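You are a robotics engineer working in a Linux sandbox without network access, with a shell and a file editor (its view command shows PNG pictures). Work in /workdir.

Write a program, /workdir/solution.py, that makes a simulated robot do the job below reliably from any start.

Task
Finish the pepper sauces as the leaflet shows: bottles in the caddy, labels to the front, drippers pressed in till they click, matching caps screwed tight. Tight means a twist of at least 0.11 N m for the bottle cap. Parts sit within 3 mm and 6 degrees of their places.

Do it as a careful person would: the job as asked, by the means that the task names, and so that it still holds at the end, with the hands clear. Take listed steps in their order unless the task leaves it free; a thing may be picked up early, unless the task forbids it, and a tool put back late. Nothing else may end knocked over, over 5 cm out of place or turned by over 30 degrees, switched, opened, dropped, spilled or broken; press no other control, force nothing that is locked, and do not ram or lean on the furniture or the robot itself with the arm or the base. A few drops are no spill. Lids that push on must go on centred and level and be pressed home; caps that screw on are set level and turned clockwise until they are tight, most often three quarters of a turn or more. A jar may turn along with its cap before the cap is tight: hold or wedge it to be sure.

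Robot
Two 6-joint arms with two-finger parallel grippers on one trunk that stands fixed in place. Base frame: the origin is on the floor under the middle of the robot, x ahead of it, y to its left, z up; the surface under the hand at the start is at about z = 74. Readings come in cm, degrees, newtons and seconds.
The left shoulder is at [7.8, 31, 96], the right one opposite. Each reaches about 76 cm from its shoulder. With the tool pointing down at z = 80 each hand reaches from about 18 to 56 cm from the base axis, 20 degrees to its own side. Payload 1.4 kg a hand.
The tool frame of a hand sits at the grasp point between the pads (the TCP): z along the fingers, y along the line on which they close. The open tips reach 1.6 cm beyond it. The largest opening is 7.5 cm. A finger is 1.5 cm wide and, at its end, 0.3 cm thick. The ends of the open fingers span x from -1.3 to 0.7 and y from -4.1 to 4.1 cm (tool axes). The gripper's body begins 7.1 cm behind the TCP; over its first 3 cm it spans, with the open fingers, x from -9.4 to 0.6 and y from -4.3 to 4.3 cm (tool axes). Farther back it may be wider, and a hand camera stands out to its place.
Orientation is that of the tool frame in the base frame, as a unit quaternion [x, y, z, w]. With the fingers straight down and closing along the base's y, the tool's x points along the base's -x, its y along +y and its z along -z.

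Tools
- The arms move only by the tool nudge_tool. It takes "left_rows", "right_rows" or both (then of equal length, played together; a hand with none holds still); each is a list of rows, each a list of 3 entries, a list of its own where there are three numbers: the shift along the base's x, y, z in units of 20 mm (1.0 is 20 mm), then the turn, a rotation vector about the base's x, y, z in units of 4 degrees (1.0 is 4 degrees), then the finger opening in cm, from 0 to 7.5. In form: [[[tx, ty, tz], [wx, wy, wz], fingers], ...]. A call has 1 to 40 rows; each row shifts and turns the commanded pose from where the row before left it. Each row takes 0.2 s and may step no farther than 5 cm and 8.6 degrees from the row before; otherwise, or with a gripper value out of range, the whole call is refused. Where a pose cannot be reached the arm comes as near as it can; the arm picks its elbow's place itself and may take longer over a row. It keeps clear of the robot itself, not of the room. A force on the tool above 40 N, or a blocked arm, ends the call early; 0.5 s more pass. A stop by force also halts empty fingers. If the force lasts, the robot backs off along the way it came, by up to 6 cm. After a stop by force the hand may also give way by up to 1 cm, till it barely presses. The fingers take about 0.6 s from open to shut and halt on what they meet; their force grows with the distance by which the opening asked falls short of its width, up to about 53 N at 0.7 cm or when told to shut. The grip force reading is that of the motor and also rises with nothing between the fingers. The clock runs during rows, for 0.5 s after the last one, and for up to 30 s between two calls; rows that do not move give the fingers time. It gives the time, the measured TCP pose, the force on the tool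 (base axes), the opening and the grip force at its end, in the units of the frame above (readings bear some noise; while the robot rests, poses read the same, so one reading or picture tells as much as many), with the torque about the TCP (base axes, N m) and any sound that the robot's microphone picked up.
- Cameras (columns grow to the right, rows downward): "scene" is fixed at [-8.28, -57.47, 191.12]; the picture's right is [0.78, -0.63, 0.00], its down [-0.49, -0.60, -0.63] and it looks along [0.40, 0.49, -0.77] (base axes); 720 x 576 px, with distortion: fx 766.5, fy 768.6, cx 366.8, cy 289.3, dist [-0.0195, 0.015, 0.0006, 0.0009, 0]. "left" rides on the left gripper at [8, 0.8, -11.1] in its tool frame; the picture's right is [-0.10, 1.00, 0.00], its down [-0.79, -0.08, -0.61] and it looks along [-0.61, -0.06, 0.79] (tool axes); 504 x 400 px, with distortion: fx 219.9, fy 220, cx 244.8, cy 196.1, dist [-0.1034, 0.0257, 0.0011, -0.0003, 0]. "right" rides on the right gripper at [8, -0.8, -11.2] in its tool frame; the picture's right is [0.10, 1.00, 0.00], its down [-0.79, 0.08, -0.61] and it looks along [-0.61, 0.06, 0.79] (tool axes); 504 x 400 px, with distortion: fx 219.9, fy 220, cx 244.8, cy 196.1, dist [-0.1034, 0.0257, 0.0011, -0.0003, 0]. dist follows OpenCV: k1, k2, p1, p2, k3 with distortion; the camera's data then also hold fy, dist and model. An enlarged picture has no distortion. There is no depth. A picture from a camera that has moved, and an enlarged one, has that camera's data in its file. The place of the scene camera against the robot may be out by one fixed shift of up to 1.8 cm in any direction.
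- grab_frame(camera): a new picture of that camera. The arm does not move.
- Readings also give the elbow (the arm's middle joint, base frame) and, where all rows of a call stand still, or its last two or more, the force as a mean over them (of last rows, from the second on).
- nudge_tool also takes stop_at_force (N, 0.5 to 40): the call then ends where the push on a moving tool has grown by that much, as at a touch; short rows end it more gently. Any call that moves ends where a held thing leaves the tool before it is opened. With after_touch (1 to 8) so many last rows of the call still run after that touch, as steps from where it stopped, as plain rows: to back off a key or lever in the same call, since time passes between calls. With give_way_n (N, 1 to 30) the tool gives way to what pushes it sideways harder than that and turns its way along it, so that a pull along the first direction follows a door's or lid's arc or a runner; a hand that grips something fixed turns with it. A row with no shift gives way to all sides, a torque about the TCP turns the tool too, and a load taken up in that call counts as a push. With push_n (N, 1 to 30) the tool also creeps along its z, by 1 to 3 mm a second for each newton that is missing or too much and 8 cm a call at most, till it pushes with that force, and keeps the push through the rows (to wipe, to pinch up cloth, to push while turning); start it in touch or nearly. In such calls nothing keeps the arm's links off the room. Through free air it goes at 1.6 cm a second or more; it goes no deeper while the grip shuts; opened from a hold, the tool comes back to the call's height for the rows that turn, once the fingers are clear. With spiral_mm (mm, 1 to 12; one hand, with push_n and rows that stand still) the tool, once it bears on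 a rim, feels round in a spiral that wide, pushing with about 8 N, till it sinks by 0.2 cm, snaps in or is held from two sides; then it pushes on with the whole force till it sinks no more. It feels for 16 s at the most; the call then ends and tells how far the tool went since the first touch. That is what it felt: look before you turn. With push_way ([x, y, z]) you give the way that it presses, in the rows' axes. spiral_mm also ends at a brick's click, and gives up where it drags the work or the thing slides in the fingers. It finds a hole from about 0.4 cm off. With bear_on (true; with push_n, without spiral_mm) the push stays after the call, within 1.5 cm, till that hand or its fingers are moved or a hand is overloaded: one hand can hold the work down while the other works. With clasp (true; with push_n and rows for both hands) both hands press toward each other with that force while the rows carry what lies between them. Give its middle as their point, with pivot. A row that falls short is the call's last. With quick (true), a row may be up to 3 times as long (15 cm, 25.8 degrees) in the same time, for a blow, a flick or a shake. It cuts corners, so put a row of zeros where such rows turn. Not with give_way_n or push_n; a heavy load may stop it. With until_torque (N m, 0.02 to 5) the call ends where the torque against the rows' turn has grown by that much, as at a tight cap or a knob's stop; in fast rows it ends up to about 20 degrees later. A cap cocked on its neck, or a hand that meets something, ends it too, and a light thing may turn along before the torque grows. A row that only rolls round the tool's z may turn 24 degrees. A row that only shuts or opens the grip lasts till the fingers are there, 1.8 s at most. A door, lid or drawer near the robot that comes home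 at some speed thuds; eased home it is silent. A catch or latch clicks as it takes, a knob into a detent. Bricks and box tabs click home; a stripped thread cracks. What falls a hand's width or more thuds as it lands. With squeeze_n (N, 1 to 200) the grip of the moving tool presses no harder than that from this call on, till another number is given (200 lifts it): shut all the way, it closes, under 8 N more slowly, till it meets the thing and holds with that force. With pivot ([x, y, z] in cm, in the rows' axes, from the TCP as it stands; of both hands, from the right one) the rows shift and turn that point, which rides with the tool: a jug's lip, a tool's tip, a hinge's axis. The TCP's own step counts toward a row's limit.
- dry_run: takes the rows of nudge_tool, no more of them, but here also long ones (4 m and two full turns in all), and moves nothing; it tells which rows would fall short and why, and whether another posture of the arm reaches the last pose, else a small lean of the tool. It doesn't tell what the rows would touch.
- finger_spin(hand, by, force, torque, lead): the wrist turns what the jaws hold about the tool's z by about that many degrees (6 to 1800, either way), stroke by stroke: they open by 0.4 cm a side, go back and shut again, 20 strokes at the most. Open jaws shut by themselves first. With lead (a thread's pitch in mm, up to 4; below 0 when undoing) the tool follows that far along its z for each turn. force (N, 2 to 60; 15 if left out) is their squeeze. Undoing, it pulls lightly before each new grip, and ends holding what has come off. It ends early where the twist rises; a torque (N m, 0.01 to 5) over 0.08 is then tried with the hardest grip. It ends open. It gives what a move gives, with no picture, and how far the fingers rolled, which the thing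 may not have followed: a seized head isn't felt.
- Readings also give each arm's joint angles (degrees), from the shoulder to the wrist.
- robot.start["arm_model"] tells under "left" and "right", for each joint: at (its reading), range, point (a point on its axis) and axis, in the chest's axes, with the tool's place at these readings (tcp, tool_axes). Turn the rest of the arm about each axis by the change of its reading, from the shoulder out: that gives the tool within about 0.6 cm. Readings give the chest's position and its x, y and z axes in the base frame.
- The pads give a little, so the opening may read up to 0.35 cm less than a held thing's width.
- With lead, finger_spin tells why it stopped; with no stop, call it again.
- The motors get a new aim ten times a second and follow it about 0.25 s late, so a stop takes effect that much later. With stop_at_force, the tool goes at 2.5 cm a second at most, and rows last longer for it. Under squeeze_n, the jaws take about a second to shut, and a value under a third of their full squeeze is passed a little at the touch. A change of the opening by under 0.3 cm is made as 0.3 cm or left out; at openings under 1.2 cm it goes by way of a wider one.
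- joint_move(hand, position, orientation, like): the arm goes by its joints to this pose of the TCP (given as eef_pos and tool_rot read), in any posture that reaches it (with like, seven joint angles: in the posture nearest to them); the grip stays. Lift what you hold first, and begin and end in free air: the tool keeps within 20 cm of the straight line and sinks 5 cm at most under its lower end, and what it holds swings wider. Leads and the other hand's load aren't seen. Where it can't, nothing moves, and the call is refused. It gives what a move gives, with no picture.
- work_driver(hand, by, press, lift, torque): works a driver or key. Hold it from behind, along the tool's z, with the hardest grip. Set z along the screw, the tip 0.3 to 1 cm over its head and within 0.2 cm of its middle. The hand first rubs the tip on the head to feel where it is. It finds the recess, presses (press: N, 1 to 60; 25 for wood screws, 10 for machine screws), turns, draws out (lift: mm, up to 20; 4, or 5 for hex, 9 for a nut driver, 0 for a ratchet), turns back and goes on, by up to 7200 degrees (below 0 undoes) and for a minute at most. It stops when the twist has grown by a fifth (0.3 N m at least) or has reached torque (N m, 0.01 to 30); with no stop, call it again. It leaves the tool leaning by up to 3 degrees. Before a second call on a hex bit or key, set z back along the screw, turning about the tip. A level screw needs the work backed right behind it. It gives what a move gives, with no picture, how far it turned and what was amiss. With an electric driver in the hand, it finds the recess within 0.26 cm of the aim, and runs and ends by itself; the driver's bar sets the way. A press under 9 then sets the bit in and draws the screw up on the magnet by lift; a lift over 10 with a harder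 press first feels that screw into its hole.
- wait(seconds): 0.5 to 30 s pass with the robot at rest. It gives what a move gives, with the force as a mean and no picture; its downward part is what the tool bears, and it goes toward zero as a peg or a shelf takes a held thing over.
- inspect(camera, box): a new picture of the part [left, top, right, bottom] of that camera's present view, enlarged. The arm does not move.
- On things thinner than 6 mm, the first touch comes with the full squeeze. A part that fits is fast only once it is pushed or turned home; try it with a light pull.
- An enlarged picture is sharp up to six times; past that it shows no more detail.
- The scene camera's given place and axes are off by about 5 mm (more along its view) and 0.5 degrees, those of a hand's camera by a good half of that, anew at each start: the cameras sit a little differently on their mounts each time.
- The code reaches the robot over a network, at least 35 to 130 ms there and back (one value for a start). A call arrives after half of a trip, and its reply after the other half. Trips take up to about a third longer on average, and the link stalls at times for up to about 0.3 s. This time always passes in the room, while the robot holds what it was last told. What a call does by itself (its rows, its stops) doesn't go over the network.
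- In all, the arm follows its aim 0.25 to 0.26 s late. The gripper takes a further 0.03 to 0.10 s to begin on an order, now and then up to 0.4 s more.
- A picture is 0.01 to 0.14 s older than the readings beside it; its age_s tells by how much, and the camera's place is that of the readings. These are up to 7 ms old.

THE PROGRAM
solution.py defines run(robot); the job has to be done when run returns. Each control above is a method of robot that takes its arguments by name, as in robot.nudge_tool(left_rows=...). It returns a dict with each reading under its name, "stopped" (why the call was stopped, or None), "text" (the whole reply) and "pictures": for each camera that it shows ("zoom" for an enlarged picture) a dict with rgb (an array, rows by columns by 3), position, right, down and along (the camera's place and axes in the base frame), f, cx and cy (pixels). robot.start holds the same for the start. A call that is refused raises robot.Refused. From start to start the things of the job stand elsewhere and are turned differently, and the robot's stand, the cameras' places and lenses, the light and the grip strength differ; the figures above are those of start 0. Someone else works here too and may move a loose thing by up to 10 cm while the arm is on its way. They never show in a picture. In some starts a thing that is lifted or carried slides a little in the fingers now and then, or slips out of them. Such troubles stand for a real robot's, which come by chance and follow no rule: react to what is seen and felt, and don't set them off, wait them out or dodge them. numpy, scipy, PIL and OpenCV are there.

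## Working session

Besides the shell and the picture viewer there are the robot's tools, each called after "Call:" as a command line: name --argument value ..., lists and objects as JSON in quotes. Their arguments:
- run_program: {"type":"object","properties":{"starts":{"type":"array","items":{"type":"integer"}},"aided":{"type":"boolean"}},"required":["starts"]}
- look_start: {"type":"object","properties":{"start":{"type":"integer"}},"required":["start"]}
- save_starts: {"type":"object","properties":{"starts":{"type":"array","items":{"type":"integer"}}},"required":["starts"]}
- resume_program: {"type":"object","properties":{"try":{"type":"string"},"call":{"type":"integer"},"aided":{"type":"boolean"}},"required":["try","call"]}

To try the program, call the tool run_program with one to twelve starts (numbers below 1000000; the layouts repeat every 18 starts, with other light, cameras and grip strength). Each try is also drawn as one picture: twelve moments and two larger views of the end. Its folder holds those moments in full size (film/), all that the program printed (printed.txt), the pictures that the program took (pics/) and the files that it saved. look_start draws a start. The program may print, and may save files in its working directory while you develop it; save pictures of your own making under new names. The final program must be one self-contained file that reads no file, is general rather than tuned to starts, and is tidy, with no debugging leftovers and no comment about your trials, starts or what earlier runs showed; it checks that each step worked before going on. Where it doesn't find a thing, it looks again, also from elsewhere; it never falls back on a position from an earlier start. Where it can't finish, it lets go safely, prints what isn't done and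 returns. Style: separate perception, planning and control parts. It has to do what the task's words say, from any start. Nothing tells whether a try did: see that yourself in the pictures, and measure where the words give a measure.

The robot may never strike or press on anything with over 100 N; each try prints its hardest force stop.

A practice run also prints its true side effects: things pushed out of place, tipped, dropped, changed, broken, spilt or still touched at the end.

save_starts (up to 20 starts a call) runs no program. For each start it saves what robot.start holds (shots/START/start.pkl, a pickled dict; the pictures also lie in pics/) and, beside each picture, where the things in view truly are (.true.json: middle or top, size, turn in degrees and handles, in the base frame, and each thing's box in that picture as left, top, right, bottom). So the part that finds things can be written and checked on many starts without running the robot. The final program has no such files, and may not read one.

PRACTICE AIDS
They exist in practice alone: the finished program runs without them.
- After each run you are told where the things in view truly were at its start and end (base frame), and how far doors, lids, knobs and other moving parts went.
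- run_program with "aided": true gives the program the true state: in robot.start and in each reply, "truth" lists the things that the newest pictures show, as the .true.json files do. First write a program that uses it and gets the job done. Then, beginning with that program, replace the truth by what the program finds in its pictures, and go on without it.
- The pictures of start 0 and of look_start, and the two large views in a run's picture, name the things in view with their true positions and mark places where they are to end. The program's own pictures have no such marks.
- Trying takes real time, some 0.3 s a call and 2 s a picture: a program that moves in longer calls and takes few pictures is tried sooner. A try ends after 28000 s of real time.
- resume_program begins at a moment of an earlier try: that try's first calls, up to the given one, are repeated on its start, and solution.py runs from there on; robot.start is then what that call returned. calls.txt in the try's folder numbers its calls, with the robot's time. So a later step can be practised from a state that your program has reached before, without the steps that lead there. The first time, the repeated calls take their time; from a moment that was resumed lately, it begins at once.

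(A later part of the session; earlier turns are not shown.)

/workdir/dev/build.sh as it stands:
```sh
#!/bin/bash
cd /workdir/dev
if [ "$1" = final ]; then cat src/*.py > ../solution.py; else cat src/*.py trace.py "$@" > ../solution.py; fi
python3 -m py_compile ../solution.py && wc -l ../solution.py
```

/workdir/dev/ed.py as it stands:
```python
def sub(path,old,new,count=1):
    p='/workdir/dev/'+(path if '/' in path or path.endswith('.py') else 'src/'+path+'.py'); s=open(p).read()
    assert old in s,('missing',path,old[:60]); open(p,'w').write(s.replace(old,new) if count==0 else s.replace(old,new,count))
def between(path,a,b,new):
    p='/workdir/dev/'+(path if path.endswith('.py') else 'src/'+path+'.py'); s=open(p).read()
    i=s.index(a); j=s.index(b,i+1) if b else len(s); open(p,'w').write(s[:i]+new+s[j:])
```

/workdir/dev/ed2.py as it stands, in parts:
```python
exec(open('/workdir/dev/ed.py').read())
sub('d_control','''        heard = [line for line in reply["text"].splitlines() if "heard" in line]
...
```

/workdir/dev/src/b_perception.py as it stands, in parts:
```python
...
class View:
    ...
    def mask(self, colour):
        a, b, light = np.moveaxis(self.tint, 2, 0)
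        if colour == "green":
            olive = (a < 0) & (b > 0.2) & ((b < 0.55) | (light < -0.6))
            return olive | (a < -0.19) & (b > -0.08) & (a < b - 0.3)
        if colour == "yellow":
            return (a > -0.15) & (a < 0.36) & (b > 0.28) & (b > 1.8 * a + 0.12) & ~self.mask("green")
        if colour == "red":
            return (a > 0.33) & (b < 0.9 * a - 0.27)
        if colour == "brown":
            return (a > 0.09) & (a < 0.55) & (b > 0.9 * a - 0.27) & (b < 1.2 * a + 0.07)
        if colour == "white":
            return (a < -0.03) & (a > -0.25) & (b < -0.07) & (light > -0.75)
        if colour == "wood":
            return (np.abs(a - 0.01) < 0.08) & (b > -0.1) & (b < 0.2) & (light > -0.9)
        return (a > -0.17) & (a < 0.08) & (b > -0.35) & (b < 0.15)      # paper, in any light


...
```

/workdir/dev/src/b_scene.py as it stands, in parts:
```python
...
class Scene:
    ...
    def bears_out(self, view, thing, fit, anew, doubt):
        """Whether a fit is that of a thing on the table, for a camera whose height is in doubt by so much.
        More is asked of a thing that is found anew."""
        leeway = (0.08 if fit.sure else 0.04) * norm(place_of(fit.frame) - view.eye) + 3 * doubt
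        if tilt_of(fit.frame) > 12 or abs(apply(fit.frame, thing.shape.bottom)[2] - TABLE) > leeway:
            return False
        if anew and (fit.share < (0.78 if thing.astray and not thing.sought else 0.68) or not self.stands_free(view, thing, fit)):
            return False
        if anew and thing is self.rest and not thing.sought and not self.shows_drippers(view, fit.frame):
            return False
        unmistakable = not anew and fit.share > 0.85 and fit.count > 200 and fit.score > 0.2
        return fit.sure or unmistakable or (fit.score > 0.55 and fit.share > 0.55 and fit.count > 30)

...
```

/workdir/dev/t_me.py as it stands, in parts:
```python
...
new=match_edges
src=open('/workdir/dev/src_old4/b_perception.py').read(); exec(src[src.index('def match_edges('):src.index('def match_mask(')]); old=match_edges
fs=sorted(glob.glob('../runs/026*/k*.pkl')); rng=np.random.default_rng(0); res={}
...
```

View /tmp/a.png

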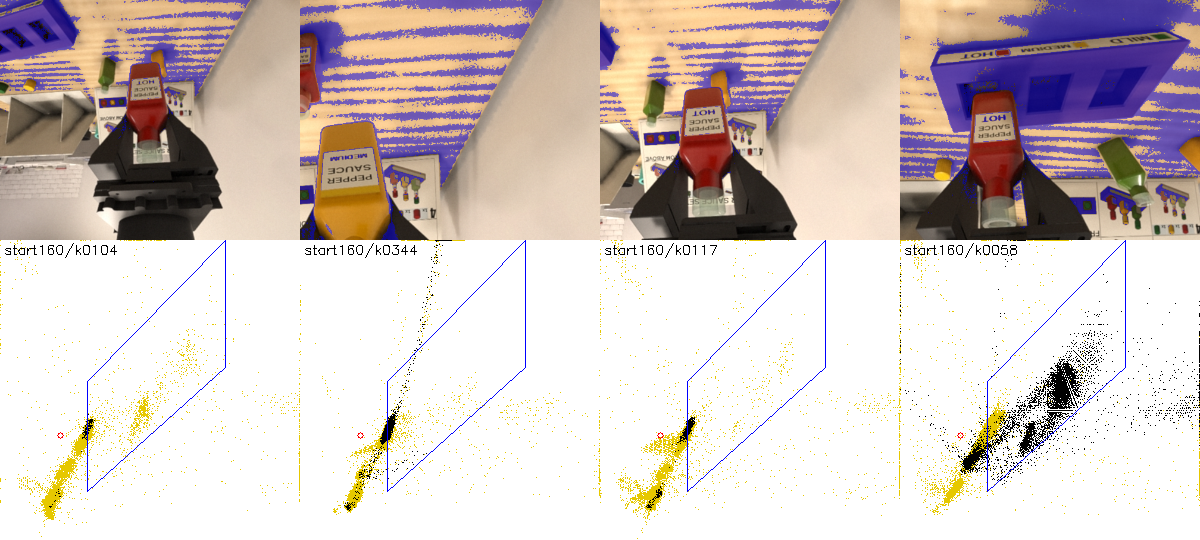

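```bash
cd /workdir/dev; cat > /tmp/e.py <<'EOF'
exec(open('/workdir/dev/ed.py').read())
sub('b_perception','return (a > 0.09) & (a < 0.55) & (b > 0.9 * a - 0.27)','return (a > 0.09 + 0.5 * b.clip(0, 0.14)) & (a < 0.55) & (b > 0.9 * a - 0.27)')
sub('b_scene','unmistakable = not anew and fit.share > 0.85 and fit.count > 200 and fit.score > 0.2','unmistakable = not anew and fit.share > (0.75 if fit.count > 300 else 0.85) and fit.count > 200 and fit.score > 0.2')
EOF
python3 /tmp/e.py; awk 'length>140' src/*.py | wc -l; cd ../runs; for d in 051_start185 051_start169 051_start167 051_start176 051_start190; do echo == $d; grep -E "sweep|TURNED|stroke" $d/log.txt | sed -E 's/.*sweep ([0-9]+) .* (-?[0-9]+) miss \[ *([-0-9.]+) +([-0-9.]+) +([-0-9.]+).*F \[ *([-0-9.]+) +([-0-9.]+) +([-0-9.]+) *\]/\5,\8/; s/.*stroke /\n/; s/.*TURNED/T/' | tr '\n' ' ' | sed 's/ left/\nL/g; s/ right/\nR/g'; echo; grep "(5.2,)" $d/log.txt | sed -E 's/.*at \[ *[-0-9.]+ +[-0-9.]+ +([0-9.]+).*/\1/' | tr '\n' ' '; echo; done; grep -h LAG 051_start169/log.txt | cut -c1-170 | head -30
```

```text
0
== 051_start185

L t10 34 -98 0.53,0.5 -0.08,4. 0.35,3.7 0.23,6.3 0.22,4.2 0.28,0.8 0.1,2.9 T 716 
R t10 92 -40 0.37,0. 0.19,6.6 0.14,8.1 0.23,5.8 0.35,4.6 0.1,6.1 0.17,6. T 732 
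R t10 101 -31 -0.,0.1 0.08,3.5 0.19,3.1 0.19,6.4 0.38,3.8 0.01,4.5 0.35,0.7 T 728 
88.5 88.5 87.9 87.7 87.8 87.8 87.8 88.6 87.6 87.6 87.6 87.7 87.5 87.1 88.6 88.2 88.1 87.6 87.7 87.1 87.6 
== 051_start169

R t0 109 -23 0.21,-0.8 0.16,2.5 0.14,3.2 0.25,1.5 0.13,2. 0.2,3. 0.15,1.9 T 728 
R t0 115 -17 0.46,-0.4 -0.23,4.2 0.05,4.3 0.11,2.9 0.08,4. -0.,2.8 0.2,2.4 T 720 
L t0 37 -95 0.14,1.2 0.2,4.2 0.18,3.5 -0.03,3.4 -0.12,5.8 0.08,3.1 0.08,0.3 T 720 
88.5 87.8 88. 87.8 87.8 87.7 87.4 88.7 88. 87.8 87.9 87.7 87.8 86.8 88.8 88.3 88.3 88.4 88.2 88. 87.9 
== 051_start167

L t0 36 -96 0.57,-0.4 0.03,3.5 -0.01,3.4 0.34,4.4 0.02,3.9 -0.09,5.3 0.1,3.4 T 732 
R t10 97 -35 0.51,-0.2 0.2,1.2 0.22,2.3 0.33,0.3 0.18,1.5 0.39,2.5 0.37,0. T 732 
R t10 94 -38 0.36,-1. -0.03,5.4 0.12,2.8 0.22,3.9 0.06,6.7 0.24,4.8 -0.,4.5 T 728 
88.6 87.7 88. 87.1 87.9 87.8 87.2 88.6 87.8 88.2 88. 88. 87.7 87.2 88.6 87.6 87.4 87.9 87.2 87.5 87.5 
== 051_start176

L t10 38 -94 0.46,0.2 0.31,4.5 0.14,4.7 0.19,6. 0.02,7.1 0.19,7.1 -0.02,3.2 T 720 
L t0 45 -87 0.14,0.3 0.29,2.5 0.12,2.8 0.08,2.2 0.12,4.2 0.18,0.6 -0.06,5. T 724 
R t10 109 -23 0.63,1. 0.1,0.9 0.87,0.8 0.49,0.2 0.57,2.4 0.68,2.1 0.22,1.4 T 724 
88.8 88.2 87.9 88. 87.7 87.7 87.5 89. 88.5 88.6 88.4 88.2 88. 87.7 76. 88.6 88.2 87.5 87.8 87.5 87.4 87.7 
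== 051_start190

L t10 30 -102 -0.28,0.4 0.16,6. -0.03,8.7 0.05,9.6 -0.01,8.5 0.16,7.9 0.2,5.1 T 728 
L t10 40 -92 0.27,-0.4 0.28,7.1 0.15,8.2 0.09,5.5 0.04,7. 0.24,7.5 0.02,7.3 T 720 
R t0 112 -20 0.19,-0.7 -0.03,4. 0.19,3.2 0.21,2.3 0.3,1.7 -0.1,3.8 -0.06,3.6 T 720 
88.7 88.1 88.1 87.8 87.4 87.4 87.4 89. 88.2 88. 88.2 87.8 87.7 87.3 88.7 88.7 88.2 88. 87.8 88.3 87.2 
[313 797]     LAG right from [38. 31. 87. 61. 91.  2.] aim [38. 35. 90. 57. 91.  2.] got [38. 31. 87. 61. 91.  2.] F [-0.6 -0.2 16.3] tw 0.01 None []
[370 937]     LAG right from [  54.   48.   59.   72.   91. -103.] aim [  54.   52.   61.   74.   87. -103.] got [  54.   48.   59.   72.   91. -103.] F [-1.6 -2.6 13. ] 
[371 940]     LAG right from [  54.   48.   59.   72.   91. -103.] aim [  54.   53.   62.   74.   87. -103.] got [  54.   48.   59.   72.   91. -103.] F [-0.1  0.2 16.9] 
[372 942]     LAG right from [  54.   48.   59.   72.   91. -103.] aim [  54.   54.   62.   74.   86. -103.] got [  54.   48.   59.   72.   91. -103.] F [-1.8 -1.3 18.3] 
[930 2343]     LAG right from [ 20.  15. 152. -18.  60. -38.] aim [ 22.  15. 149. -23.  58. -37.] got [ 20.  14. 151. -19.  61. -38.] F [-3.3 -7.2  0.3] tw 0.2 None []
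[931 2345]     LAG right from [ 20.  14. 151. -19.  61. -38.] aim [ 24.  17. 147. -24.  59. -34.] got [ 23.  16. 149. -19.  62. -36.] F [-4.7 -7.4  1.4] tw 0.23 None []
[932 2347]     LAG right from [ 23.  16. 149. -19.  62. -36.] aim [ 26.  18. 146. -24.  60. -33.] got [ 25.  17. 147. -19.  62. -34.] F [-3.5 -5.8  1.7] tw 0.11 None []
[933 2349]     LAG right from [ 25.  17. 147. -19.  62. -34.] aim [ 28.  19. 145. -25.  62. -31.] got [ 26.  19. 146. -19.  64. -32.] F [-3.6 -7.1  1.7] tw 0.12 None []
[934 2352]     LAG right from [ 26.  19. 146. -19.  64. -32.] aim [ 29.  20. 143. -25.  62. -30.] got [ 28.  20. 145. -19.  65. -31.] F [-2.2 -7.4  2. ] tw 0.08 None []
[935 2354]     LAG right from [ 28.  20. 145. -19.  65. -31.] aim [ 30.  21. 141. -25.  63. -29.] got [ 29.  21. 143. -20.  65. -30.] F [-3.3 -6.8  2.1] tw 0.08 None []
[936 2356]     LAG right from [ 29.  21. 143. -20.  65. -30.] aim [ 31.  22. 139. -25.  63. -28.] got [ 30.  22. 141. -20.  66. -29.] F [-3.6 -6.6  0.8] tw 0.1 None []
[944 2383]     LAG left from [ 46.  25. 138. -18. 109.  22.] aim [ 44.  25. 135. -24. 109.  19.] got [ 45.  25. 137. -18. 108.  19.] F [-8.7  3.6  0.9] tw 0.07 None []
[945 2386]     LAG left from [ 45.  25. 137. -18. 108.  19.] aim [ 43.  26. 133. -24. 106.  16.] got [ 43.  26. 134. -20. 106.  16.] F [-5.6  1.9  2.3] tw 0.05 None []
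[946 2388]     LAG left from [ 43.  26. 134. -20. 106.  16.] aim [ 41.  28. 131. -23. 103.  13.] got [ 42.  28. 133. -19. 104.  15.] F [-6.4  3.4  1.1] tw 0.21 None []
[947 2391]     LAG left from [ 42.  28. 133. -19. 104.  15.] aim [ 40.  29. 129. -22. 100.  10.] got [ 41.  29. 131. -18. 101.  11.] F [-5.   2.6  1.2] tw 0.2 None []
[948 2394]     LAG left from [ 41.  29. 131. -18. 101.  11.] aim [ 39.  31. 127. -21.  98.   7.] got [ 39.  30. 129. -17.  98.   9.] F [-7.1  3.2  0.8] tw 0.22 None []
[949 2396]     LAG left from [ 39.  30. 129. -17.  98.   9.] aim [ 38.  32. 124. -21.  96.   5.] got [ 39.  31. 126. -16.  97.   6.] F [-6.1  3.1  1.1] tw 0.19 None []
[950 2399]     LAG left from [ 39.  31. 126. -16.  97.   6.] aim [ 37.  33. 122. -20.  94.   3.] got [ 37.  33. 125. -14.  95.   4.] F [-6.7  4.1  0.7] tw 0.27 None []
[951 2402]     LAG left from [ 37.  33. 125. -14.  95.   4.] aim [ 36.  34. 119. -20.  92.   0.] got [ 37.  34. 121. -14.  92.   1.] F [-7.1  4.   1.3] tw 0.0 None []
[952 2404]     LAG left from [ 37.  34. 121. -14.  92.   1.] aim [ 35.  36. 116. -18.  90.  -1.] got [ 36.  35. 119. -12.  91.  -0.] F [-7.4  5.   0.1] tw 0.21 None []
[953 2406]     LAG left from [ 36.  35. 119. -12.  91.  -0.] aim [ 35.  37. 113. -17.  88.  -4.] got [ 35.  37. 115. -12.  88.  -4.] F [-6.5  4.1  1.7] tw -0.04 None []
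[954 2408]     LAG left from [ 35.  37. 115. -12.  88.  -4.] aim [ 34.  39. 110. -15.  86.  -5.] got [ 35.  39. 113. -10.  88.  -4.] F [-6.6  5.1  1. ] tw 0.07 None []
[955 2410]     LAG left from [ 35.  39. 113. -10.  88.  -4.] aim [ 34.  40. 107. -14.  85.  -7.] got [ 34.  40. 109.  -9.  86.  -7.] F [-4.   3.2  1.4] tw -0.08 None []
[956 2412]     LAG left from [ 34.  40. 109.  -9.  86.  -7.] aim [ 33.  42. 105. -11.  83.  -8.] got [ 34.  41. 107.  -7.  84.  -9.] F [-5.6  4.5  0.5] tw -0.12 None []
[957 2415]     LAG left from [ 34.  41. 107.  -7.  84.  -9.] aim [ 33.  44. 101.  -9.  81. -10.] got [ 33.  43. 104.  -4.  83. -10.] F [-6.5  6.   0.8] tw -0.22 None []
[958 2417]     LAG left from [ 33.  43. 104.  -4.  83. -10.] aim [ 33.  45.  97.  -7.  79. -11.] got [ 33.  45. 100.  -3.  81. -11.] F [-7.2  5.5  1. ] tw 0.07 None []
[959 2420]     LAG left from [ 33.  45. 100.  -3.  81. -11.] aim [ 33.  47.  93.  -5.  78. -14.] got [ 33.  47.  96.   1.  80. -13.] F [-7.8  5.3  0.7] tw 0.19 None []
```

```bash
cd /workdir/dev; ./build.sh final; cp ../solution.py final_v2.py; python3 -c "import ast;ast.parse(open('/workdir/solution.py').read())"; grep -n -i -E "truth|trial|debug|open\(|pickle|start [0-9]|LOG\(" ../solution.py | head; awk 'length>140' ../solution.py | wc -l; diff final_v1.py final_v2.py | grep -c '^[<>]'
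```

```text
2364 ../solution.py
334:    log = np.log(cv2.GaussianBlur(rgb, (0, 0), 0.8).astype(np.float32) + 8)
356:        self.log = np.log(self.rgb.astype(np.float32) + 20)
622:    level = np.log((np.exp(dark) + np.exp(bright)) / 2)
663:                found.append((abs(np.log(share / 0.8)), frame))
0
72
```

Call:
run_program --starts '[193,194,195,196,197,198,199,200,201,202,203,204]'

```text
start 193: the program ran to its end; ended at 1716 s after 894 calls; force stops 0; side effects: none; picture: runs/052_start193/film.png
truly, at the start (base frame, cm): sauce caddy middle [39.3, 2.7, 76.0], turned -105.0 degrees; pepper sauce bottle middle [45.4, 22.7, 79.9], turned -55.0 degrees; pepper sauce bottle middle [45.4, 29.8, 79.9], turned 30.0 degrees; pepper sauce bottle middle [31.8, 22.5, 79.9], turned -76.0 degrees; dripper middle [34.8, -20.4, 76.0], turned -99.0 degrees; bottle cap middle [43.6, -32.8, 75.7], turned -32.0 degrees; dripper middle [34.1, -25.3, 76.0], turned -99.0 degrees; bottle cap middle [56.2, -9.0, 75.7], turned -93.0 degrees; dripper middle [33.3, -30.3, 76.0], turned -99.0 degrees; bottle cap middle [50.6, -16.8, 75.7], turned -156.0 degrees; dripper rest middle [34.1, -25.3, 74.8], turned -99.0 degrees; measuring cup middle [30.0, -56.0, 93.6], turned -90.0 degrees; rice jar middle [41.5, -58.0, 99.2], turned -80.0 degrees; lid middle [41.5, -58.0, 107.7], turned -80.0 degrees
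truly, at the end (base frame, cm): sauce caddy middle [39.0, 2.1, 76.0], turned -91.0 degrees; pepper sauce bottle middle [39.1, 9.6, 80.9], turned -94.0 degrees; pepper sauce bottle middle [39.0, 2.1, 80.9], turned -94.0 degrees; pepper sauce bottle middle [38.9, -5.4, 80.9], turned -94.0 degrees; dripper middle [39.0, 2.1, 87.3], turned -138.0 degrees; bottle cap middle [39.1, 9.6, 87.3], turned -2.0 degrees; dripper middle [39.1, 9.6, 87.3], turned 26.0 degrees; bottle cap middle [39.0, 2.1, 87.3], turned -66.0 degrees; dripper middle [38.9, -5.4, 87.3], turned -151.0 degrees; bottle cap middle [38.9, -5.4, 87.3], turned 156.0 degrees; measuring cup middle [30.0, -56.0, 93.6], turned -90.0 degrees; dripper rest middle [34.2, -25.4, 74.8], turned -99.0 degrees; lid middle [41.5, -58.0, 107.7], turned -80.0 degrees; rice jar middle [41.5, -58.0, 99.2], turned -80.0 degrees; leaflet middle [65.9, 31.7, 87.3], turned -98.0 degrees; rice cooker heat dial middle [52.3, -65.0, 96.2], turned to 210.0 degrees (shut 210.0, open 0.0)
truly, parts that move: rice cooker heat dial turns from 210 (shut) to 0 (open) degrees: 210 at the start, 210 to 210 on the way, 210 at the end
Starting over: the dripper rest has been moved
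The pepper sauces are finished.

start 194: the program ran to its end; ended at 1847 s after 997 calls; force stops 0; side effects: none; picture: runs/052_start194/film.png
truly, at the start (base frame, cm): sauce caddy middle [47.1, 9.3, 76.0], turned -56.0 degrees; pepper sauce bottle middle [59.4, 31.4, 79.9], turned -96.0 degrees; pepper sauce bottle middle [40.6, 37.1, 79.9], turned -21.0 degrees; pepper sauce bottle middle [39.4, 29.3, 79.9], turned -78.0 degrees; dripper middle [48.1, -12.5, 76.0], turned -96.0 degrees; bottle cap middle [58.9, -25.7, 75.7], turned -108.0 degrees; dripper middle [47.6, -17.5, 76.0], turned -96.0 degrees; bottle cap middle [54.3, -9.4, 75.7], turned -92.0 degrees; dripper middle [47.1, -22.4, 76.0], turned -96.0 degrees; bottle cap middle [66.2, -9.0, 75.7], turned 75.0 degrees; measuring cup middle [40.0, -51.0, 93.6], turned -90.0 degrees; rice jar middle [51.5, -53.0, 99.2], turned -80.0 degrees; rice cooker heat dial middle [62.3, -60.0, 96.2], turned to 210.0 degrees (shut 210.0, open 0.0); dripper rest middle [47.6, -17.5, 74.8], turned -96.0 degrees
truly, at the end (base frame, cm): sauce caddy middle [41.8, 3.2, 76.0], turned -62.0 degrees; pepper sauce bottle middle [38.3, 9.8, 80.9], turned -65.0 degrees; pepper sauce bottle middle [41.8, 3.2, 80.9], turned -66.0 degrees; pepper sauce bottle middle [45.2, -3.5, 80.9], turned -66.0 degrees; dripper middle [45.2, -3.5, 87.3], turned 86.0 degrees; bottle cap middle [38.3, 9.8, 87.3], turned -87.0 degrees; dripper middle [41.8, 3.2, 87.3], turned -134.0 degrees; bottle cap middle [41.8, 3.2, 87.3], turned -67.0 degrees; dripper middle [38.3, 9.8, 87.3], turned -80.0 degrees; bottle cap middle [45.2, -3.5, 87.3], turned 70.0 degrees; measuring cup middle [40.0, -51.0,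 93.6], turned -90.0 degrees; rice jar middle [51.5, -53.0, 99.2], turned -80.0 degrees; lid middle [51.5, -53.0, 107.7], turned -80.0 degrees; dripper rest middle [47.7, -17.5, 74.8], turned -96.0 degrees
truly, parts that move: rice cooker heat dial turns from 210 (shut) to 0 (open) degrees: 210 at the start, 210 to 210 on the way, 210 at the end
Starting over: the caddy has been moved
Starting over: the fingers missed the dripper
The pepper sauces are finished.

start 195: the program ran to its end; ended at 1589 s after 855 calls; force stops 0; side effects: none; picture: runs/052_start195/film.png
truly, at the start (base frame, cm): sauce caddy middle [36.1, 10.9, 76.0], turned -23.0 degrees; pepper sauce bottle middle [34.1, 26.6, 79.9], turned -77.0 degrees; pepper sauce bottle middle [39.3, 50.8, 79.9], turned -65.0 degrees; pepper sauce bottle middle [40.6, 39.2, 79.9], turned -122.0 degrees; dripper middle [32.3, -5.4, 76.0], turned -110.0 degrees; bottle cap middle [38.8, -21.7, 75.7], turned -96.0 degrees; dripper middle [30.6, -10.1, 76.0], turned -110.0 degrees; bottle cap middle [39.5, -5.8, 75.7], turned -93.0 degrees; dripper middle [28.9, -14.8, 76.0], turned -110.0 degrees; bottle cap middle [42.3, -12.5, 75.7], turned -126.0 degrees; dripper rest middle [30.6, -10.1, 74.8], turned -110.0 degrees; leaflet middle [62.2, 42.0, 87.3], turned -89.0 degrees; measuring cup middle [25.0, -46.0, 93.6], turned -90.0 degrees; leaflet middle [66.6, -7.0, 87.3], turned 90.0 degrees
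truly, at the end (base frame, cm): sauce caddy middle [35.7, 10.1, 76.0], turned -25.0 degrees; pepper sauce bottle middle [28.8, 13.2, 80.9], turned -28.0 degrees; pepper sauce bottle middle [35.7, 10.1, 80.9], turned -28.0 degrees; pepper sauce bottle middle [42.5, 6.9, 80.9], turned -28.0 degrees; dripper middle [28.8, 13.2, 87.3], turned -30.0 degrees; bottle cap middle [28.8, 13.2, 87.3], turned -28.0 degrees; dripper middle [35.7, 10.1, 87.3], turned 179.0 degrees; bottle cap middle [35.7, 10.1, 87.3], turned -91.0 degrees; dripper middle [42.5, 6.9, 87.3], turned 106.0 degrees; bottle cap middle [42.5, 6.9, 87.3], turned -114.0 degrees; measuring cup middle [25.0, -46.0, 93.6], turned -90.0 degrees; lid middle [36.5, -48.0, 107.7], turned -80.0 degrees; rice jar middle [36.5, -48.0, 99.2], turned -80.0 degrees; rice cooker heat dial middle [47.3, -55.0, 96.2], turned to 210.0 degrees (shut 210.0, open 0.0); dripper rest middle [31.1, -9.6, 74.8], turned -112.0 degrees; leaflet middle [62.2, 42.0, 87.3], turned -89.0 degrees
truly, parts that move: rice cooker heat dial turns from 210 (shut) to 0 (open) degrees: 210 at the start, 210 to 210 on the way, 210 at the end
The pepper sauces are finished.

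start 196: the program ran to its end; ended at 1575 s after 828 calls; force stops 0; side effects: none; picture: runs/052_start196/film.png
truly, at the start (base frame, cm): sauce caddy middle [32.9, -1.3, 76.0], turned -83.0 degrees; pepper sauce bottle middle [44.8, 16.2, 79.9], turned 134.0 degrees; pepper sauce bottle middle [43.4, 32.8, 79.9], turned -161.0 degrees; pepper sauce bottle middle [23.2, 14.4, 79.9], turned -98.0 degrees; dripper middle [26.9, -20.2, 76.0], turned -75.0 degrees; bottle cap middle [50.7, -29.3, 75.7], turned -90.0 degrees; dripper middle [28.2, -25.0, 76.0], turned -75.0 degrees; bottle cap middle [50.1, -16.6, 75.7], turned -84.0 degrees; dripper middle [29.5, -29.8, 76.0], turned -75.0 degrees; bottle cap middle [38.0, -32.9, 75.7], turned -113.0 degrees; dripper rest middle [28.2, -25.0, 74.8], turned -75.0 degrees; leaflet middle [66.6, -22.0, 87.3], turned 90.0 degrees
truly, at the end (base frame, cm): sauce caddy middle [32.9, -1.3, 76.0], turned -83.0 degrees; pepper sauce bottle middle [31.9, 6.2, 80.9], turned -86.0 degrees; pepper sauce bottle middle [32.9, -1.3, 80.9], turned -86.0 degrees; pepper sauce bottle middle [33.8, -8.7, 80.9], turned -86.0 degrees; dripper middle [32.9, -1.3, 87.3], turned -131.0 degrees; bottle cap middle [31.9, 6.2, 87.3], turned -16.0 degrees; dripper middle [31.9, 6.2, 87.3], turned 154.0 degrees; bottle cap middle [32.9, -1.3, 87.3], turned -28.0 degrees; dripper middle [33.8, -8.7, 87.3], turned -145.0 degrees; bottle cap middle [33.8, -8.7, 87.3], turned -73.0 degrees; dripper rest middle [28.7, -24.8, 74.8], turned -76.0 degrees; measuring cup middle [25.0, -61.0, 93.6], turned -90.0 degrees; rice jar middle [36.5, -63.0, 99.2], turned -80.0 degrees; leaflet middle [65.6, 26.9, 87.3],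 turned -90.0 degrees
The pepper sauces are finished.

start 197: the program ran to its end; ended at 1745 s after 944 calls; force stops 0; side effects: none; picture: runs/052_start197/film.png
truly, at the start (base frame, cm): sauce caddy middle [47.1, -5.1, 76.0], turned -62.0 degrees; pepper sauce bottle middle [54.5, 13.9, 79.9], turned -77.0 degrees; pepper sauce bottle middle [38.6, 35.8, 79.9], turned 133.0 degrees; pepper sauce bottle middle [31.8, 19.8, 79.9], turned -85.0 degrees; dripper middle [37.4, -24.4, 76.0], turned -112.0 degrees; bottle cap middle [58.2, -25.5, 75.7], turned -89.0 degrees; dripper middle [35.5, -29.0, 76.0], turned -112.0 degrees; bottle cap middle [49.3, -22.3, 75.7], turned 162.0 degrees; dripper middle [33.6, -33.6, 76.0], turned -112.0 degrees; bottle cap middle [54.6, -30.7, 75.7], turned -77.0 degrees; dripper rest middle [35.5, -29.0, 74.8], turned -112.0 degrees; measuring cup middle [35.0, -61.0, 93.6], turned -90.0 degrees; rice jar middle [46.5, -63.0, 99.2], turned -80.0 degrees
truly, at the end (base frame, cm): sauce caddy middle [44.5, -5.3, 76.0], turned -74.0 degrees; pepper sauce bottle middle [42.5, 1.9, 80.9], turned -77.0 degrees; pepper sauce bottle middle [44.5, -5.3, 80.9], turned -77.0 degrees; pepper sauce bottle middle [46.6, -12.5, 80.9], turned -77.0 degrees; dripper middle [42.5, 1.9, 87.3], turned -134.0 degrees; bottle cap middle [42.5, 1.9, 87.3], turned -46.0 degrees; dripper middle [46.6, -12.5, 87.3], turned -75.0 degrees; bottle cap middle [44.5, -5.3, 87.3], turned -126.0 degrees; dripper middle [44.5, -5.3, 87.3], turned 162.0 degrees; bottle cap middle [46.6, -12.5, 87.3], turned 30.0 degrees; dripper rest middle [35.8, -28.9, 74.8], turned -113.0 degrees; measuring cup middle [35.0, -61.0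, 93.6], turned -90.0 degrees; rice jar middle [46.5, -63.0, 99.2], turned -80.0 degrees; lid middle [46.5, -63.0, 107.7], turned -80.0 degrees
The pepper sauces are finished.

start 198: the program ran to its end; ended at 1753 s after 925 calls; force stops 0; side effects: none; picture: runs/052_start198/film.png
truly, at the start (base frame, cm): sauce caddy middle [53.3, 5.8, 76.0], turned -143.0 degrees; pepper sauce bottle middle [61.3, 22.7, 79.9], turned -89.0 degrees; pepper sauce bottle middle [38.8, 23.2, 79.9], turned 38.0 degrees; dripper middle [43.1, -17.9, 76.0], turned -104.0 degrees; bottle cap middle [51.5, -32.0, 75.7], turned -103.0 degrees; dripper middle [41.9, -22.8, 76.0], turned -104.0 degrees; bottle cap middle [54.6, -17.1, 75.7], turned -71.0 degrees; dripper middle [40.6, -27.6, 76.0], turned -104.0 degrees; bottle cap middle [66.3, -12.5, 75.7], turned -101.0 degrees; measuring cup middle [40.0, -56.0, 93.6], turned -90.0 degrees; rice jar middle [51.5, -58.0, 99.2], turned -80.0 degrees; lid middle [51.5, -58.0, 107.7], turned -80.0 degrees; dripper rest middle [41.9, -22.8, 74.8], turned -104.0 degrees; rice cooker heat dial middle [62.3, -65.0, 96.2], turned to 210.0 degrees (shut 210.0, open 0.0)
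truly, at the end (base frame, cm): sauce caddy middle [46.6, 5.4, 76.0], turned -127.0 degrees; pepper sauce bottle middle [51.1, 11.4, 80.9], turned -129.0 degrees; pepper sauce bottle middle [46.6, 5.4, 80.9], turned -130.0 degrees; pepper sauce bottle middle [42.0, -0.6, 80.9], turned -129.0 degrees; dripper middle [46.6, 5.4, 87.3], turned -161.0 degrees; bottle cap middle [51.1, 11.4, 87.3], turned -35.0 degrees; dripper middle [51.1, 11.4, 87.3], turned -116.0 degrees; bottle cap middle [46.6, 5.4, 87.3], turned -55.0 degrees; dripper middle [42.0, -0.6, 87.3], turned 173.0 degrees; bottle cap middle [42.0, -0.6, 87.3], turned -18.0 degrees; measuring cup middle [40.0, -56.0, 93.6], turned -90.0 degrees; dripper rest middle [42.0, -22.8, 74.8], turned -103.0 degrees; rice jar middle [51.5, -58.0, 99.2], turned -80.0 degrees; lid middle [51.5, -58.0, 107.7], turned -80.0 degrees
truly, parts that move: rice cooker heat dial turns from 210 (shut) to 0 (open) degrees: 210 at the start, 210 to 210 on the way, 210 at the end
Starting over: the caddy is not where it was
Starting over: the red bottle slid in the fingers
The pepper sauces are finished.

start 199: the program ran to its end; ended at 1975 s after 1038 calls; force stops 0; side effects: none; picture: runs/052_start199/film.png
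truly, at the start (base frame, cm): sauce caddy middle [54.8, -4.7, 76.0], turned -77.0 degrees; pepper sauce bottle middle [58.6, 14.8, 79.9], turned -61.0 degrees; pepper sauce bottle middle [48.7, 25.9, 79.9], turned 36.0 degrees; pepper sauce bottle middle [50.2, 11.6, 79.9], turned 0.0 degrees; dripper middle [36.8, -25.4, 76.0], turned -98.0 degrees; bottle cap middle [63.5, -27.9, 75.7], turned -71.0 degrees; dripper middle [36.1, -30.4, 76.0], turned -98.0 degrees; bottle cap middle [67.4, -19.6, 75.7], turned -108.0 degrees; dripper middle [35.4, -35.3, 76.0], turned -98.0 degrees; bottle cap middle [55.0, -30.6, 75.7], turned 28.0 degrees; dripper rest middle [36.1, -30.4, 74.8], turned -98.0 degrees; measuring cup middle [40.0, -66.0, 93.6], turned -90.0 degrees
truly, at the end (base frame, cm): sauce caddy middle [56.7, -4.0, 76.0], turned -71.0 degrees; pepper sauce bottle middle [54.2, 3.2, 80.9], turned -71.0 degrees; pepper sauce bottle middle [56.7, -4.0, 80.9], turned -73.0 degrees; pepper sauce bottle middle [59.1, -11.1, 80.9], turned -73.0 degrees; bottle cap middle [55.2, 3.8, 88.5], turned -44.0 degrees; bottle cap middle [56.7, -4.0, 87.3], turned -85.0 degrees; dripper middle [54.2, 3.2, 87.3], turned -48.0 degrees; bottle cap middle [59.1, -11.1, 87.3], turned 91.0 degrees; dripper rest middle [36.1, -30.1, 74.8], turned -103.0 degrees; measuring cup middle [40.0, -66.0, 93.6], turned -90.0 degrees
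Starting over: the caddy is not where it was
Starting over: the caddy is not where it was
Starting over: the caddy is not where it was
Starting over: the caddy is not where it was
Starting over: the caddy is not where it was
Starting over: the caddy is not where it was
Starting over: the caddy is not where it was
Starting over: the caddy is not where it was
Starting over: the caddy is not where it was
Starting over: the caddy is not where it was
Starting over: the caddy is not where it was
Starting over: the caddy is not where it was
Not done: screw the green cap tight

start 200: the program ran to its end; ended at 1655 s after 884 calls; force stops 0; side effects: none; picture: runs/052_start200/film.png
truly, at the start (base frame, cm): sauce caddy middle [44.1, 3.1, 76.0], turned -82.0 degrees; pepper sauce bottle middle [53.9, 20.7, 79.9], turned -107.0 degrees; pepper sauce bottle middle [34.4, 43.4, 79.9], turned 8.0 degrees; pepper sauce bottle middle [31.2, 15.7, 79.9], turned 115.0 degrees; dripper middle [36.0, -14.9, 76.0], turned -77.0 degrees; bottle cap middle [38.5, -35.2, 75.7], turned 87.0 degrees; dripper middle [37.2, -19.8, 76.0], turned -77.0 degrees; bottle cap middle [57.7, -13.0, 75.7], turned -68.0 degrees; dripper middle [38.3, -24.7, 76.0], turned -77.0 degrees; bottle cap middle [56.7, -24.6, 75.7], turned -64.0 degrees; measuring cup middle [30.0, -56.0, 93.6], turned -90.0 degrees; rice jar middle [41.5, -58.0, 99.2], turned -80.0 degrees; lid middle [41.5, -58.0, 107.7], turned -80.0 degrees; dripper rest middle [37.2, -19.8, 74.8], turned -77.0 degrees; rice cooker middle [65.3, -65.0, 100.5], turned -90.0 degrees; top drawer middle [45.1, -81.0, 78.3], slid to 0.0 (shut 0.0, open 47.5)
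truly, at the end (base frame, cm): sauce caddy middle [44.0, 1.6, 76.0], turned -78.0 degrees; pepper sauce bottle middle [42.4, 9.0, 80.9], turned -81.0 degrees; pepper sauce bottle middle [44.0, 1.6, 80.9], turned -81.0 degrees; pepper sauce bottle middle [45.5, -5.7, 80.9], turned -81.0 degrees; dripper middle [42.4, 9.0, 87.3], turned -51.0 degrees; bottle cap middle [42.4, 9.0, 87.3], turned 124.0 degrees; dripper middle [44.0, 1.6, 87.3], turned -141.0 degrees; bottle cap middle [44.0, 1.6, 87.3], turned -42.0 degrees; dripper middle [45.5, -5.7, 87.3], turned -157.0 degrees; bottle cap middle [45.5, -5.7, 87.3], turned -40.0 degrees; measuring cup middle [30.0, -56.0, 93.6], turned -90.0 degrees; dripper rest middle [36.9, -19.7, 74.8], turned -77.0 degrees; rice jar middle [41.5, -58.0, 99.2], turned -80.0 degrees; lid middle [41.5, -58.0, 107.7], turned -80.0 degrees; rice cooker heat dial middle [52.3, -65.0, 96.2], turned to 210.0 degrees (shut 210.0, open 0.0)
truly, parts that move: top drawer slides from 0 (shut) to 475 (open) mm: 0 at the start, 0 to 0 on the way, 0 at the end; rice cooker heat dial turns from 210 (shut) to 0 (open) degrees: 210 at the start, 210 to 210 on the way, 210 at the end
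Starting over: the left hand has met something
The pepper sauces are finished.

start 201: the program ran to its end; ended at 1624 s after 836 calls; force stops 0; side effects: none; picture: runs/052_start201/film.png
truly, at the start (base frame, cm): sauce caddy middle [39.8, 7.9, 76.0], turned -76.0 degrees; pepper sauce bottle middle [49.2, 29.8, 79.9], turned 168.0 degrees; pepper sauce bottle middle [41.3, 41.9, 79.9], turned -143.0 degrees; pepper sauce bottle middle [34.1, 26.2, 79.9], turned -72.0 degrees; dripper middle [38.7, -14.7, 76.0], turned -93.0 degrees; bottle cap middle [52.2, -26.0, 75.7], turned -102.0 degrees; dripper middle [38.5, -19.7, 76.0], turned -93.0 degrees; bottle cap middle [50.2, -9.9, 75.7], turned -81.0 degrees; dripper middle [38.3, -24.7, 76.0], turned -93.0 degrees; bottle cap middle [47.3, -18.3, 75.7], turned -131.0 degrees; measuring cup middle [30.0, -51.0, 93.6], turned -90.0 degrees; rice jar middle [41.5, -53.0, 99.2], turned -80.0 degrees; lid middle [41.5, -53.0, 107.7], turned -80.0 degrees; dripper rest middle [38.5, -19.7, 74.8], turned -93.0 degrees; top drawer middle [45.1, -76.0, 78.3], slid to 0.0 (shut 0.0, open 47.5); rice cooker middle [65.3, -60.0, 100.5], turned -90.0 degrees
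truly, at the end (base frame, cm): sauce caddy middle [38.0, 5.8, 76.0], turned -64.0 degrees; pepper sauce bottle middle [34.6, 12.5, 80.9], turned -67.0 degrees; pepper sauce bottle middle [38.0, 5.8, 80.9], turned -66.0 degrees; pepper sauce bottle middle [41.3, -0.9, 80.9], turned -67.0 degrees; dripper middle [34.6, 12.5, 87.3], turned -66.0 degrees; bottle cap middle [34.6, 12.5, 87.3], turned -65.0 degrees; dripper middle [41.3, -0.9, 87.3], turned -142.0 degrees; bottle cap middle [38.0, 5.8, 87.3], turned -35.0 degrees; dripper middle [38.0, 5.8, 87.3], turned 40.0 degrees; bottle cap middle [41.3, -0.9, 87.3], turned -83.0 degrees; measuring cup middle [30.0, -51.0, 93.6], turned -90.0 degrees; rice jar middle [41.5, -53.0, 99.2], turned -80.0 degrees; lid middle [41.5, -53.0, 107.7], turned -80.0 degrees; dripper rest middle [38.4, -19.6, 74.8], turned -95.0 degrees; rice cooker heat dial middle [52.3, -60.0, 96.2], turned to 210.0 degrees (shut 210.0, open 0.0); leaflet middle [66.5, 37.7, 87.3], turned -93.0 degrees
truly, parts that move: top drawer slides from 0 (shut) to 475 (open) mm: 0 at the start, 0 to 0 on the way, 0 at the end; rice cooker heat dial turns from 210 (shut) to 0 (open) degrees: 210 at the start, 210 to 210 on the way, 210 at the end
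Starting over: the left arm was stopped: stopped in row 4 (left hand): the held thing left the tool; the commanded pose is now the measured one
The pepper sauces are finished.

start 202: the program ran to its end; ended at 1468 s after 812 calls; force stops 0; side effects: none; picture: runs/052_start202/film.png
truly, at the start (base frame, cm): sauce caddy middle [28.9, 3.1, 76.0], turned -96.0 degrees; pepper sauce bottle middle [41.9, 19.8, 79.9], turned -85.0 degrees; pepper sauce bottle middle [22.7, 25.7, 79.9], turned 82.0 degrees; pepper sauce bottle middle [38.6, 11.9, 79.9], turned -151.0 degrees; dripper middle [24.8, -19.7, 76.0], turned -90.0 degrees; bottle cap middle [38.2, -29.5, 75.7], turned 86.0 degrees; dripper middle [24.8, -24.7, 76.0], turned -90.0 degrees; bottle cap middle [42.5, -19.5, 75.7], turned -57.0 degrees; dripper middle [24.8, -29.7, 76.0], turned -90.0 degrees; bottle cap middle [35.2, -19.4, 75.7], turned -132.0 degrees; dripper rest middle [24.8, -24.7, 74.8], turned -90.0 degrees; leaflet middle [61.6, -17.0, 87.3], turned 90.0 degrees
truly, at the end (base frame, cm): sauce caddy middle [28.9, 3.1, 76.0], turned -96.0 degrees; pepper sauce bottle middle [29.7, 10.6, 80.9], turned -99.0 degrees; pepper sauce bottle middle [28.9, 3.1, 80.9], turned -99.0 degrees; pepper sauce bottle middle [28.1, -4.3, 80.9], turned -99.0 degrees; dripper middle [28.9, 3.1, 87.3], turned -41.0 degrees; bottle cap middle [29.7, 10.6, 87.3], turned 138.0 degrees; dripper middle [28.1, -4.3, 87.3], turned -130.0 degrees; bottle cap middle [28.9, 3.1, 87.3], turned 0.0 degrees; dripper middle [29.7, 10.6, 87.3], turned 51.0 degrees; bottle cap middle [28.1, -4.3, 87.3], turned -80.0 degrees; measuring cup middle [20.0, -56.0, 93.6], turned -90.0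 degrees; dripper rest middle [26.5, -25.0, 74.8], turned -83.0 degrees; rice jar middle [31.5, -58.0, 99.2], turned -80.0 degrees; leaflet middle [60.2, 33.5, 87.3], turned -82.0 degrees; leaflet middle [61.6, -17.0, 87.3], turned 90.0 degrees; rice cooker middle [55.3, -65.0, 100.5], turned -90.0 degrees
truly, parts that move: rice cooker heat dial turns from 210 (shut) to 0 (open) degrees: 210 at the start, 210 to 210 on the way, 210 at the end
The pepper sauces are finished.

start 203: the program ran to its end; ended at 1992 s after 1052 calls; force stops 0; side effects: none; picture: runs/052_start203/film.png
truly, at the start (base frame, cm): sauce caddy middle [54.4, -4.7, 76.0], turned -117.0 degrees; pepper sauce bottle middle [56.8, 16.8, 79.9], turned -69.0 degrees; pepper sauce bottle middle [52.1, 27.3, 79.9], turned 18.0 degrees; pepper sauce bottle middle [48.9, 12.3, 79.9], turned 169.0 degrees; dripper middle [34.8, -14.9, 76.0], turned -94.0 degrees; bottle cap middle [44.4, -30.1, 75.7], turned -98.0 degrees; dripper middle [34.5, -19.9, 76.0], turned -94.0 degrees; bottle cap middle [62.0, -22.2, 75.7], turned -60.0 degrees; dripper middle [34.2, -24.9, 76.0], turned -94.0 degrees; bottle cap middle [56.2, -27.0, 75.7], turned 62.0 degrees; dripper rest middle [34.5, -19.9, 74.8], turned -94.0 degrees
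truly, at the end (base frame, cm): sauce caddy middle [55.5, -4.5, 76.0], turned -109.0 degrees; pepper sauce bottle middle [57.8, 2.7, 80.9], turned -109.0 degrees; pepper sauce bottle middle [55.4, -4.5, 80.9], turned -111.0 degrees; pepper sauce bottle middle [53.0, -11.6, 80.9], turned -109.0 degrees; bottle cap middle [57.8, 2.7, 87.3], turned -69.0 degrees; bottle cap middle [55.4, -4.5, 87.3], turned -83.0 degrees; bottle cap middle [53.0, -11.6, 87.3], turned 65.0 degrees; dripper rest middle [34.6, -20.1, 74.8], turned -94.0 degrees; measuring cup middle [40.0, -66.0, 93.6], turned -90.0 degrees
Starting over: the caddy has been moved
Starting over: the caddy has been moved
Starting over: the green cap has been moved
The pepper sauces are finished.

start 204: the program ran to its end; ended at 1619 s after 890 calls; force stops 0; side effects: none; picture: runs/052_start204/film.png
truly, at the start (base frame, cm): sauce caddy middle [35.2, 5.5, 76.0], turned -69.0 degrees; pepper sauce bottle middle [49.8, 19.5, 79.9], turned -41.0 degrees; pepper sauce bottle middle [37.6, 36.2, 79.9], turned -53.0 degrees; pepper sauce bottle middle [22.0, 11.9, 79.9], turned -103.0 degrees; dripper middle [20.6, -19.7, 76.0], turned -55.0 degrees; bottle cap middle [41.4, -31.2, 75.7], turned -146.0 degrees; dripper middle [23.5, -23.8, 76.0], turned -55.0 degrees; bottle cap middle [32.7, -23.2, 75.7], turned 95.0 degrees; dripper middle [26.4, -27.9, 76.0], turned -55.0 degrees; bottle cap middle [34.6, -14.4, 75.7], turned -95.0 degrees; dripper rest middle [23.5, -23.8, 74.8], turned -55.0 degrees; leaflet middle [65.0, 28.6, 87.3], turned -92.0 degrees; measuring cup middle [25.0, -56.0, 93.6], turned -90.0 degrees; leaflet middle [66.6, -17.0, 87.3], turned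 90.0 degrees
truly, at the end (base frame, cm): sauce caddy middle [35.2, 5.5, 76.0], turned -69.0 degrees; pepper sauce bottle middle [32.4, 12.5, 80.9], turned -72.0 degrees; pepper sauce bottle middle [35.2, 5.5, 80.9], turned -72.0 degrees; pepper sauce bottle middle [37.9, -1.5, 80.9], turned -72.0 degrees; dripper middle [37.9, -1.5, 87.3], turned -74.0 degrees; bottle cap middle [32.4, 12.5, 87.3], turned -58.0 degrees; bottle cap middle [35.2, 5.5, 87.3], turned 140.0 degrees; bottle cap middle [37.9, -1.5, 87.3], turned -85.0 degrees; measuring cup middle [25.0, -56.0, 93.6], turned -90.0 degrees; dripper rest middle [24.3, -23.3, 74.8], turned -55.0 degrees; rice jar middle [36.5, -58.0, 99.2], turned -80.0 degrees; lid middle [36.5, -58.0, 107.7], turned -80.0 degrees; rice cooker heat dial middle [47.3, -65.0, 96.2], turned to 210.0 degrees (shut 210.0, open 0.0); leaflet middle [65.0, 28.6, 87.3], turned -92.0 degrees
truly, parts that move: rice cooker heat dial turns from 210 (shut) to 0 (open) degrees: 210 at the start, 210 to 210 on the way, 210 at the end
Starting over: the red bottle is not where it was
Starting over: the green bottle stands elsewhere than planned for
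Starting over: the dripper rest is not where it was
The pepper sauces are finished.
```

```bash
cd /workdir/runs/052_start199; ls | head; ls pics | wc -l; tail -n 3 calls.txt | cut -c1-200; ls pics | grep png | tail -n 150 | tr '\n' ' ' | cut -c1-2400
```

```text
calls.txt
film
film.png
pics
printed.txt
solution.py
574
1036 1967.1 s nudge_tool
1037 1967.2 s inspect
1038 1975.0 s nudge_tool
274_zoom.png 275_zoom.png 279_zoom.png 283_zoom.png 284_zoom.png 287_zoom.png 296_zoom.png 304_zoom.png 306_zoom.png 309_zoom.png 314_zoom.png 316_zoom.png 321_zoom.png 331_zoom.png 334_zoom.png 336_zoom.png 337_zoom.png 341_zoom.png 343_zoom.png 350_zoom.png 353_zoom.png 354_zoom.png 356_zoom.png 359_zoom.png 360_zoom.png 365_zoom.png 383_zoom.png 385_zoom.png 388_zoom.png 389_zoom.png 390_zoom.png 392_zoom.png 408_zoom.png 410_zoom.png 414_zoom.png 415_zoom.png 418_zoom.png 420_zoom.png 427_zoom.png 430_zoom.png 432_zoom.png 438_zoom.png 445_zoom.png 450_zoom.png 460_zoom.png 463_zoom.png 465_zoom.png 468_zoom.png 472_zoom.png 474_zoom.png 476_zoom.png 480_zoom.png 489_zoom.png 495_zoom.png 500_zoom.png 502_zoom.png 505_zoom.png 508_zoom.png 521_zoom.png 523_zoom.png 540_zoom.png 556_zoom.png 574_zoom.png 592_zoom.png 608_zoom.png 624_zoom.png 626_zoom.png 629_zoom.png 632_zoom.png 635_zoom.png 638_zoom.png 640_zoom.png 643_zoom.png 647_zoom.png 654_zoom.png 660_zoom.png 662_zoom.png 664_zoom.png 671_zoom.png 684_zoom.png 695_zoom.png 701_zoom.png 705_zoom.png 709_zoom.png 710_zoom.png 712_zoom.png 713_zoom.png 714_zoom.png 717_zoom.png 720_zoom.png 724_zoom.png 725_zoom.png 727_zoom.png 728_zoom.png 729_zoom.png 731_zoom.png 736_zoom.png 740_zoom.png 741_zoom.png 743_zoom.png 744_zoom.png 745_zoom.png 748_zoom.png 752_zoom.png 756_zoom.png 757_zoom.png 759_zoom.png 760_zoom.png 761_zoom.png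 763_zoom.png 766_zoom.png 770_zoom.png 771_zoom.png 773_zoom.png 774_zoom.png 775_zoom.png 777_zoom.png 780_zoom.png 785_zoom.png 786_zoom.png 788_zoom.png 789_zoom.png 790_zoom.png 793_zoom.png 796_zoom.png 798_zoom.png 802_zoom.png 804_zoom.png 821_zoom.png 823_zoom.png 825_zoom.png 828_zoom.png 830_zoom.png 833_zoom.png 835_zoom.png 840_zoom.png 846_zoom.png 851_zoom.png 854_zoom.png 860_zoom.png 865_zoom.png 878_zoom.png 881_zoom.png 906_zoom.png 923_zoom.png 943_zoom.png 959_zoom.png 976_zoom.png 993_zoom.png 996_zoom.png 
```

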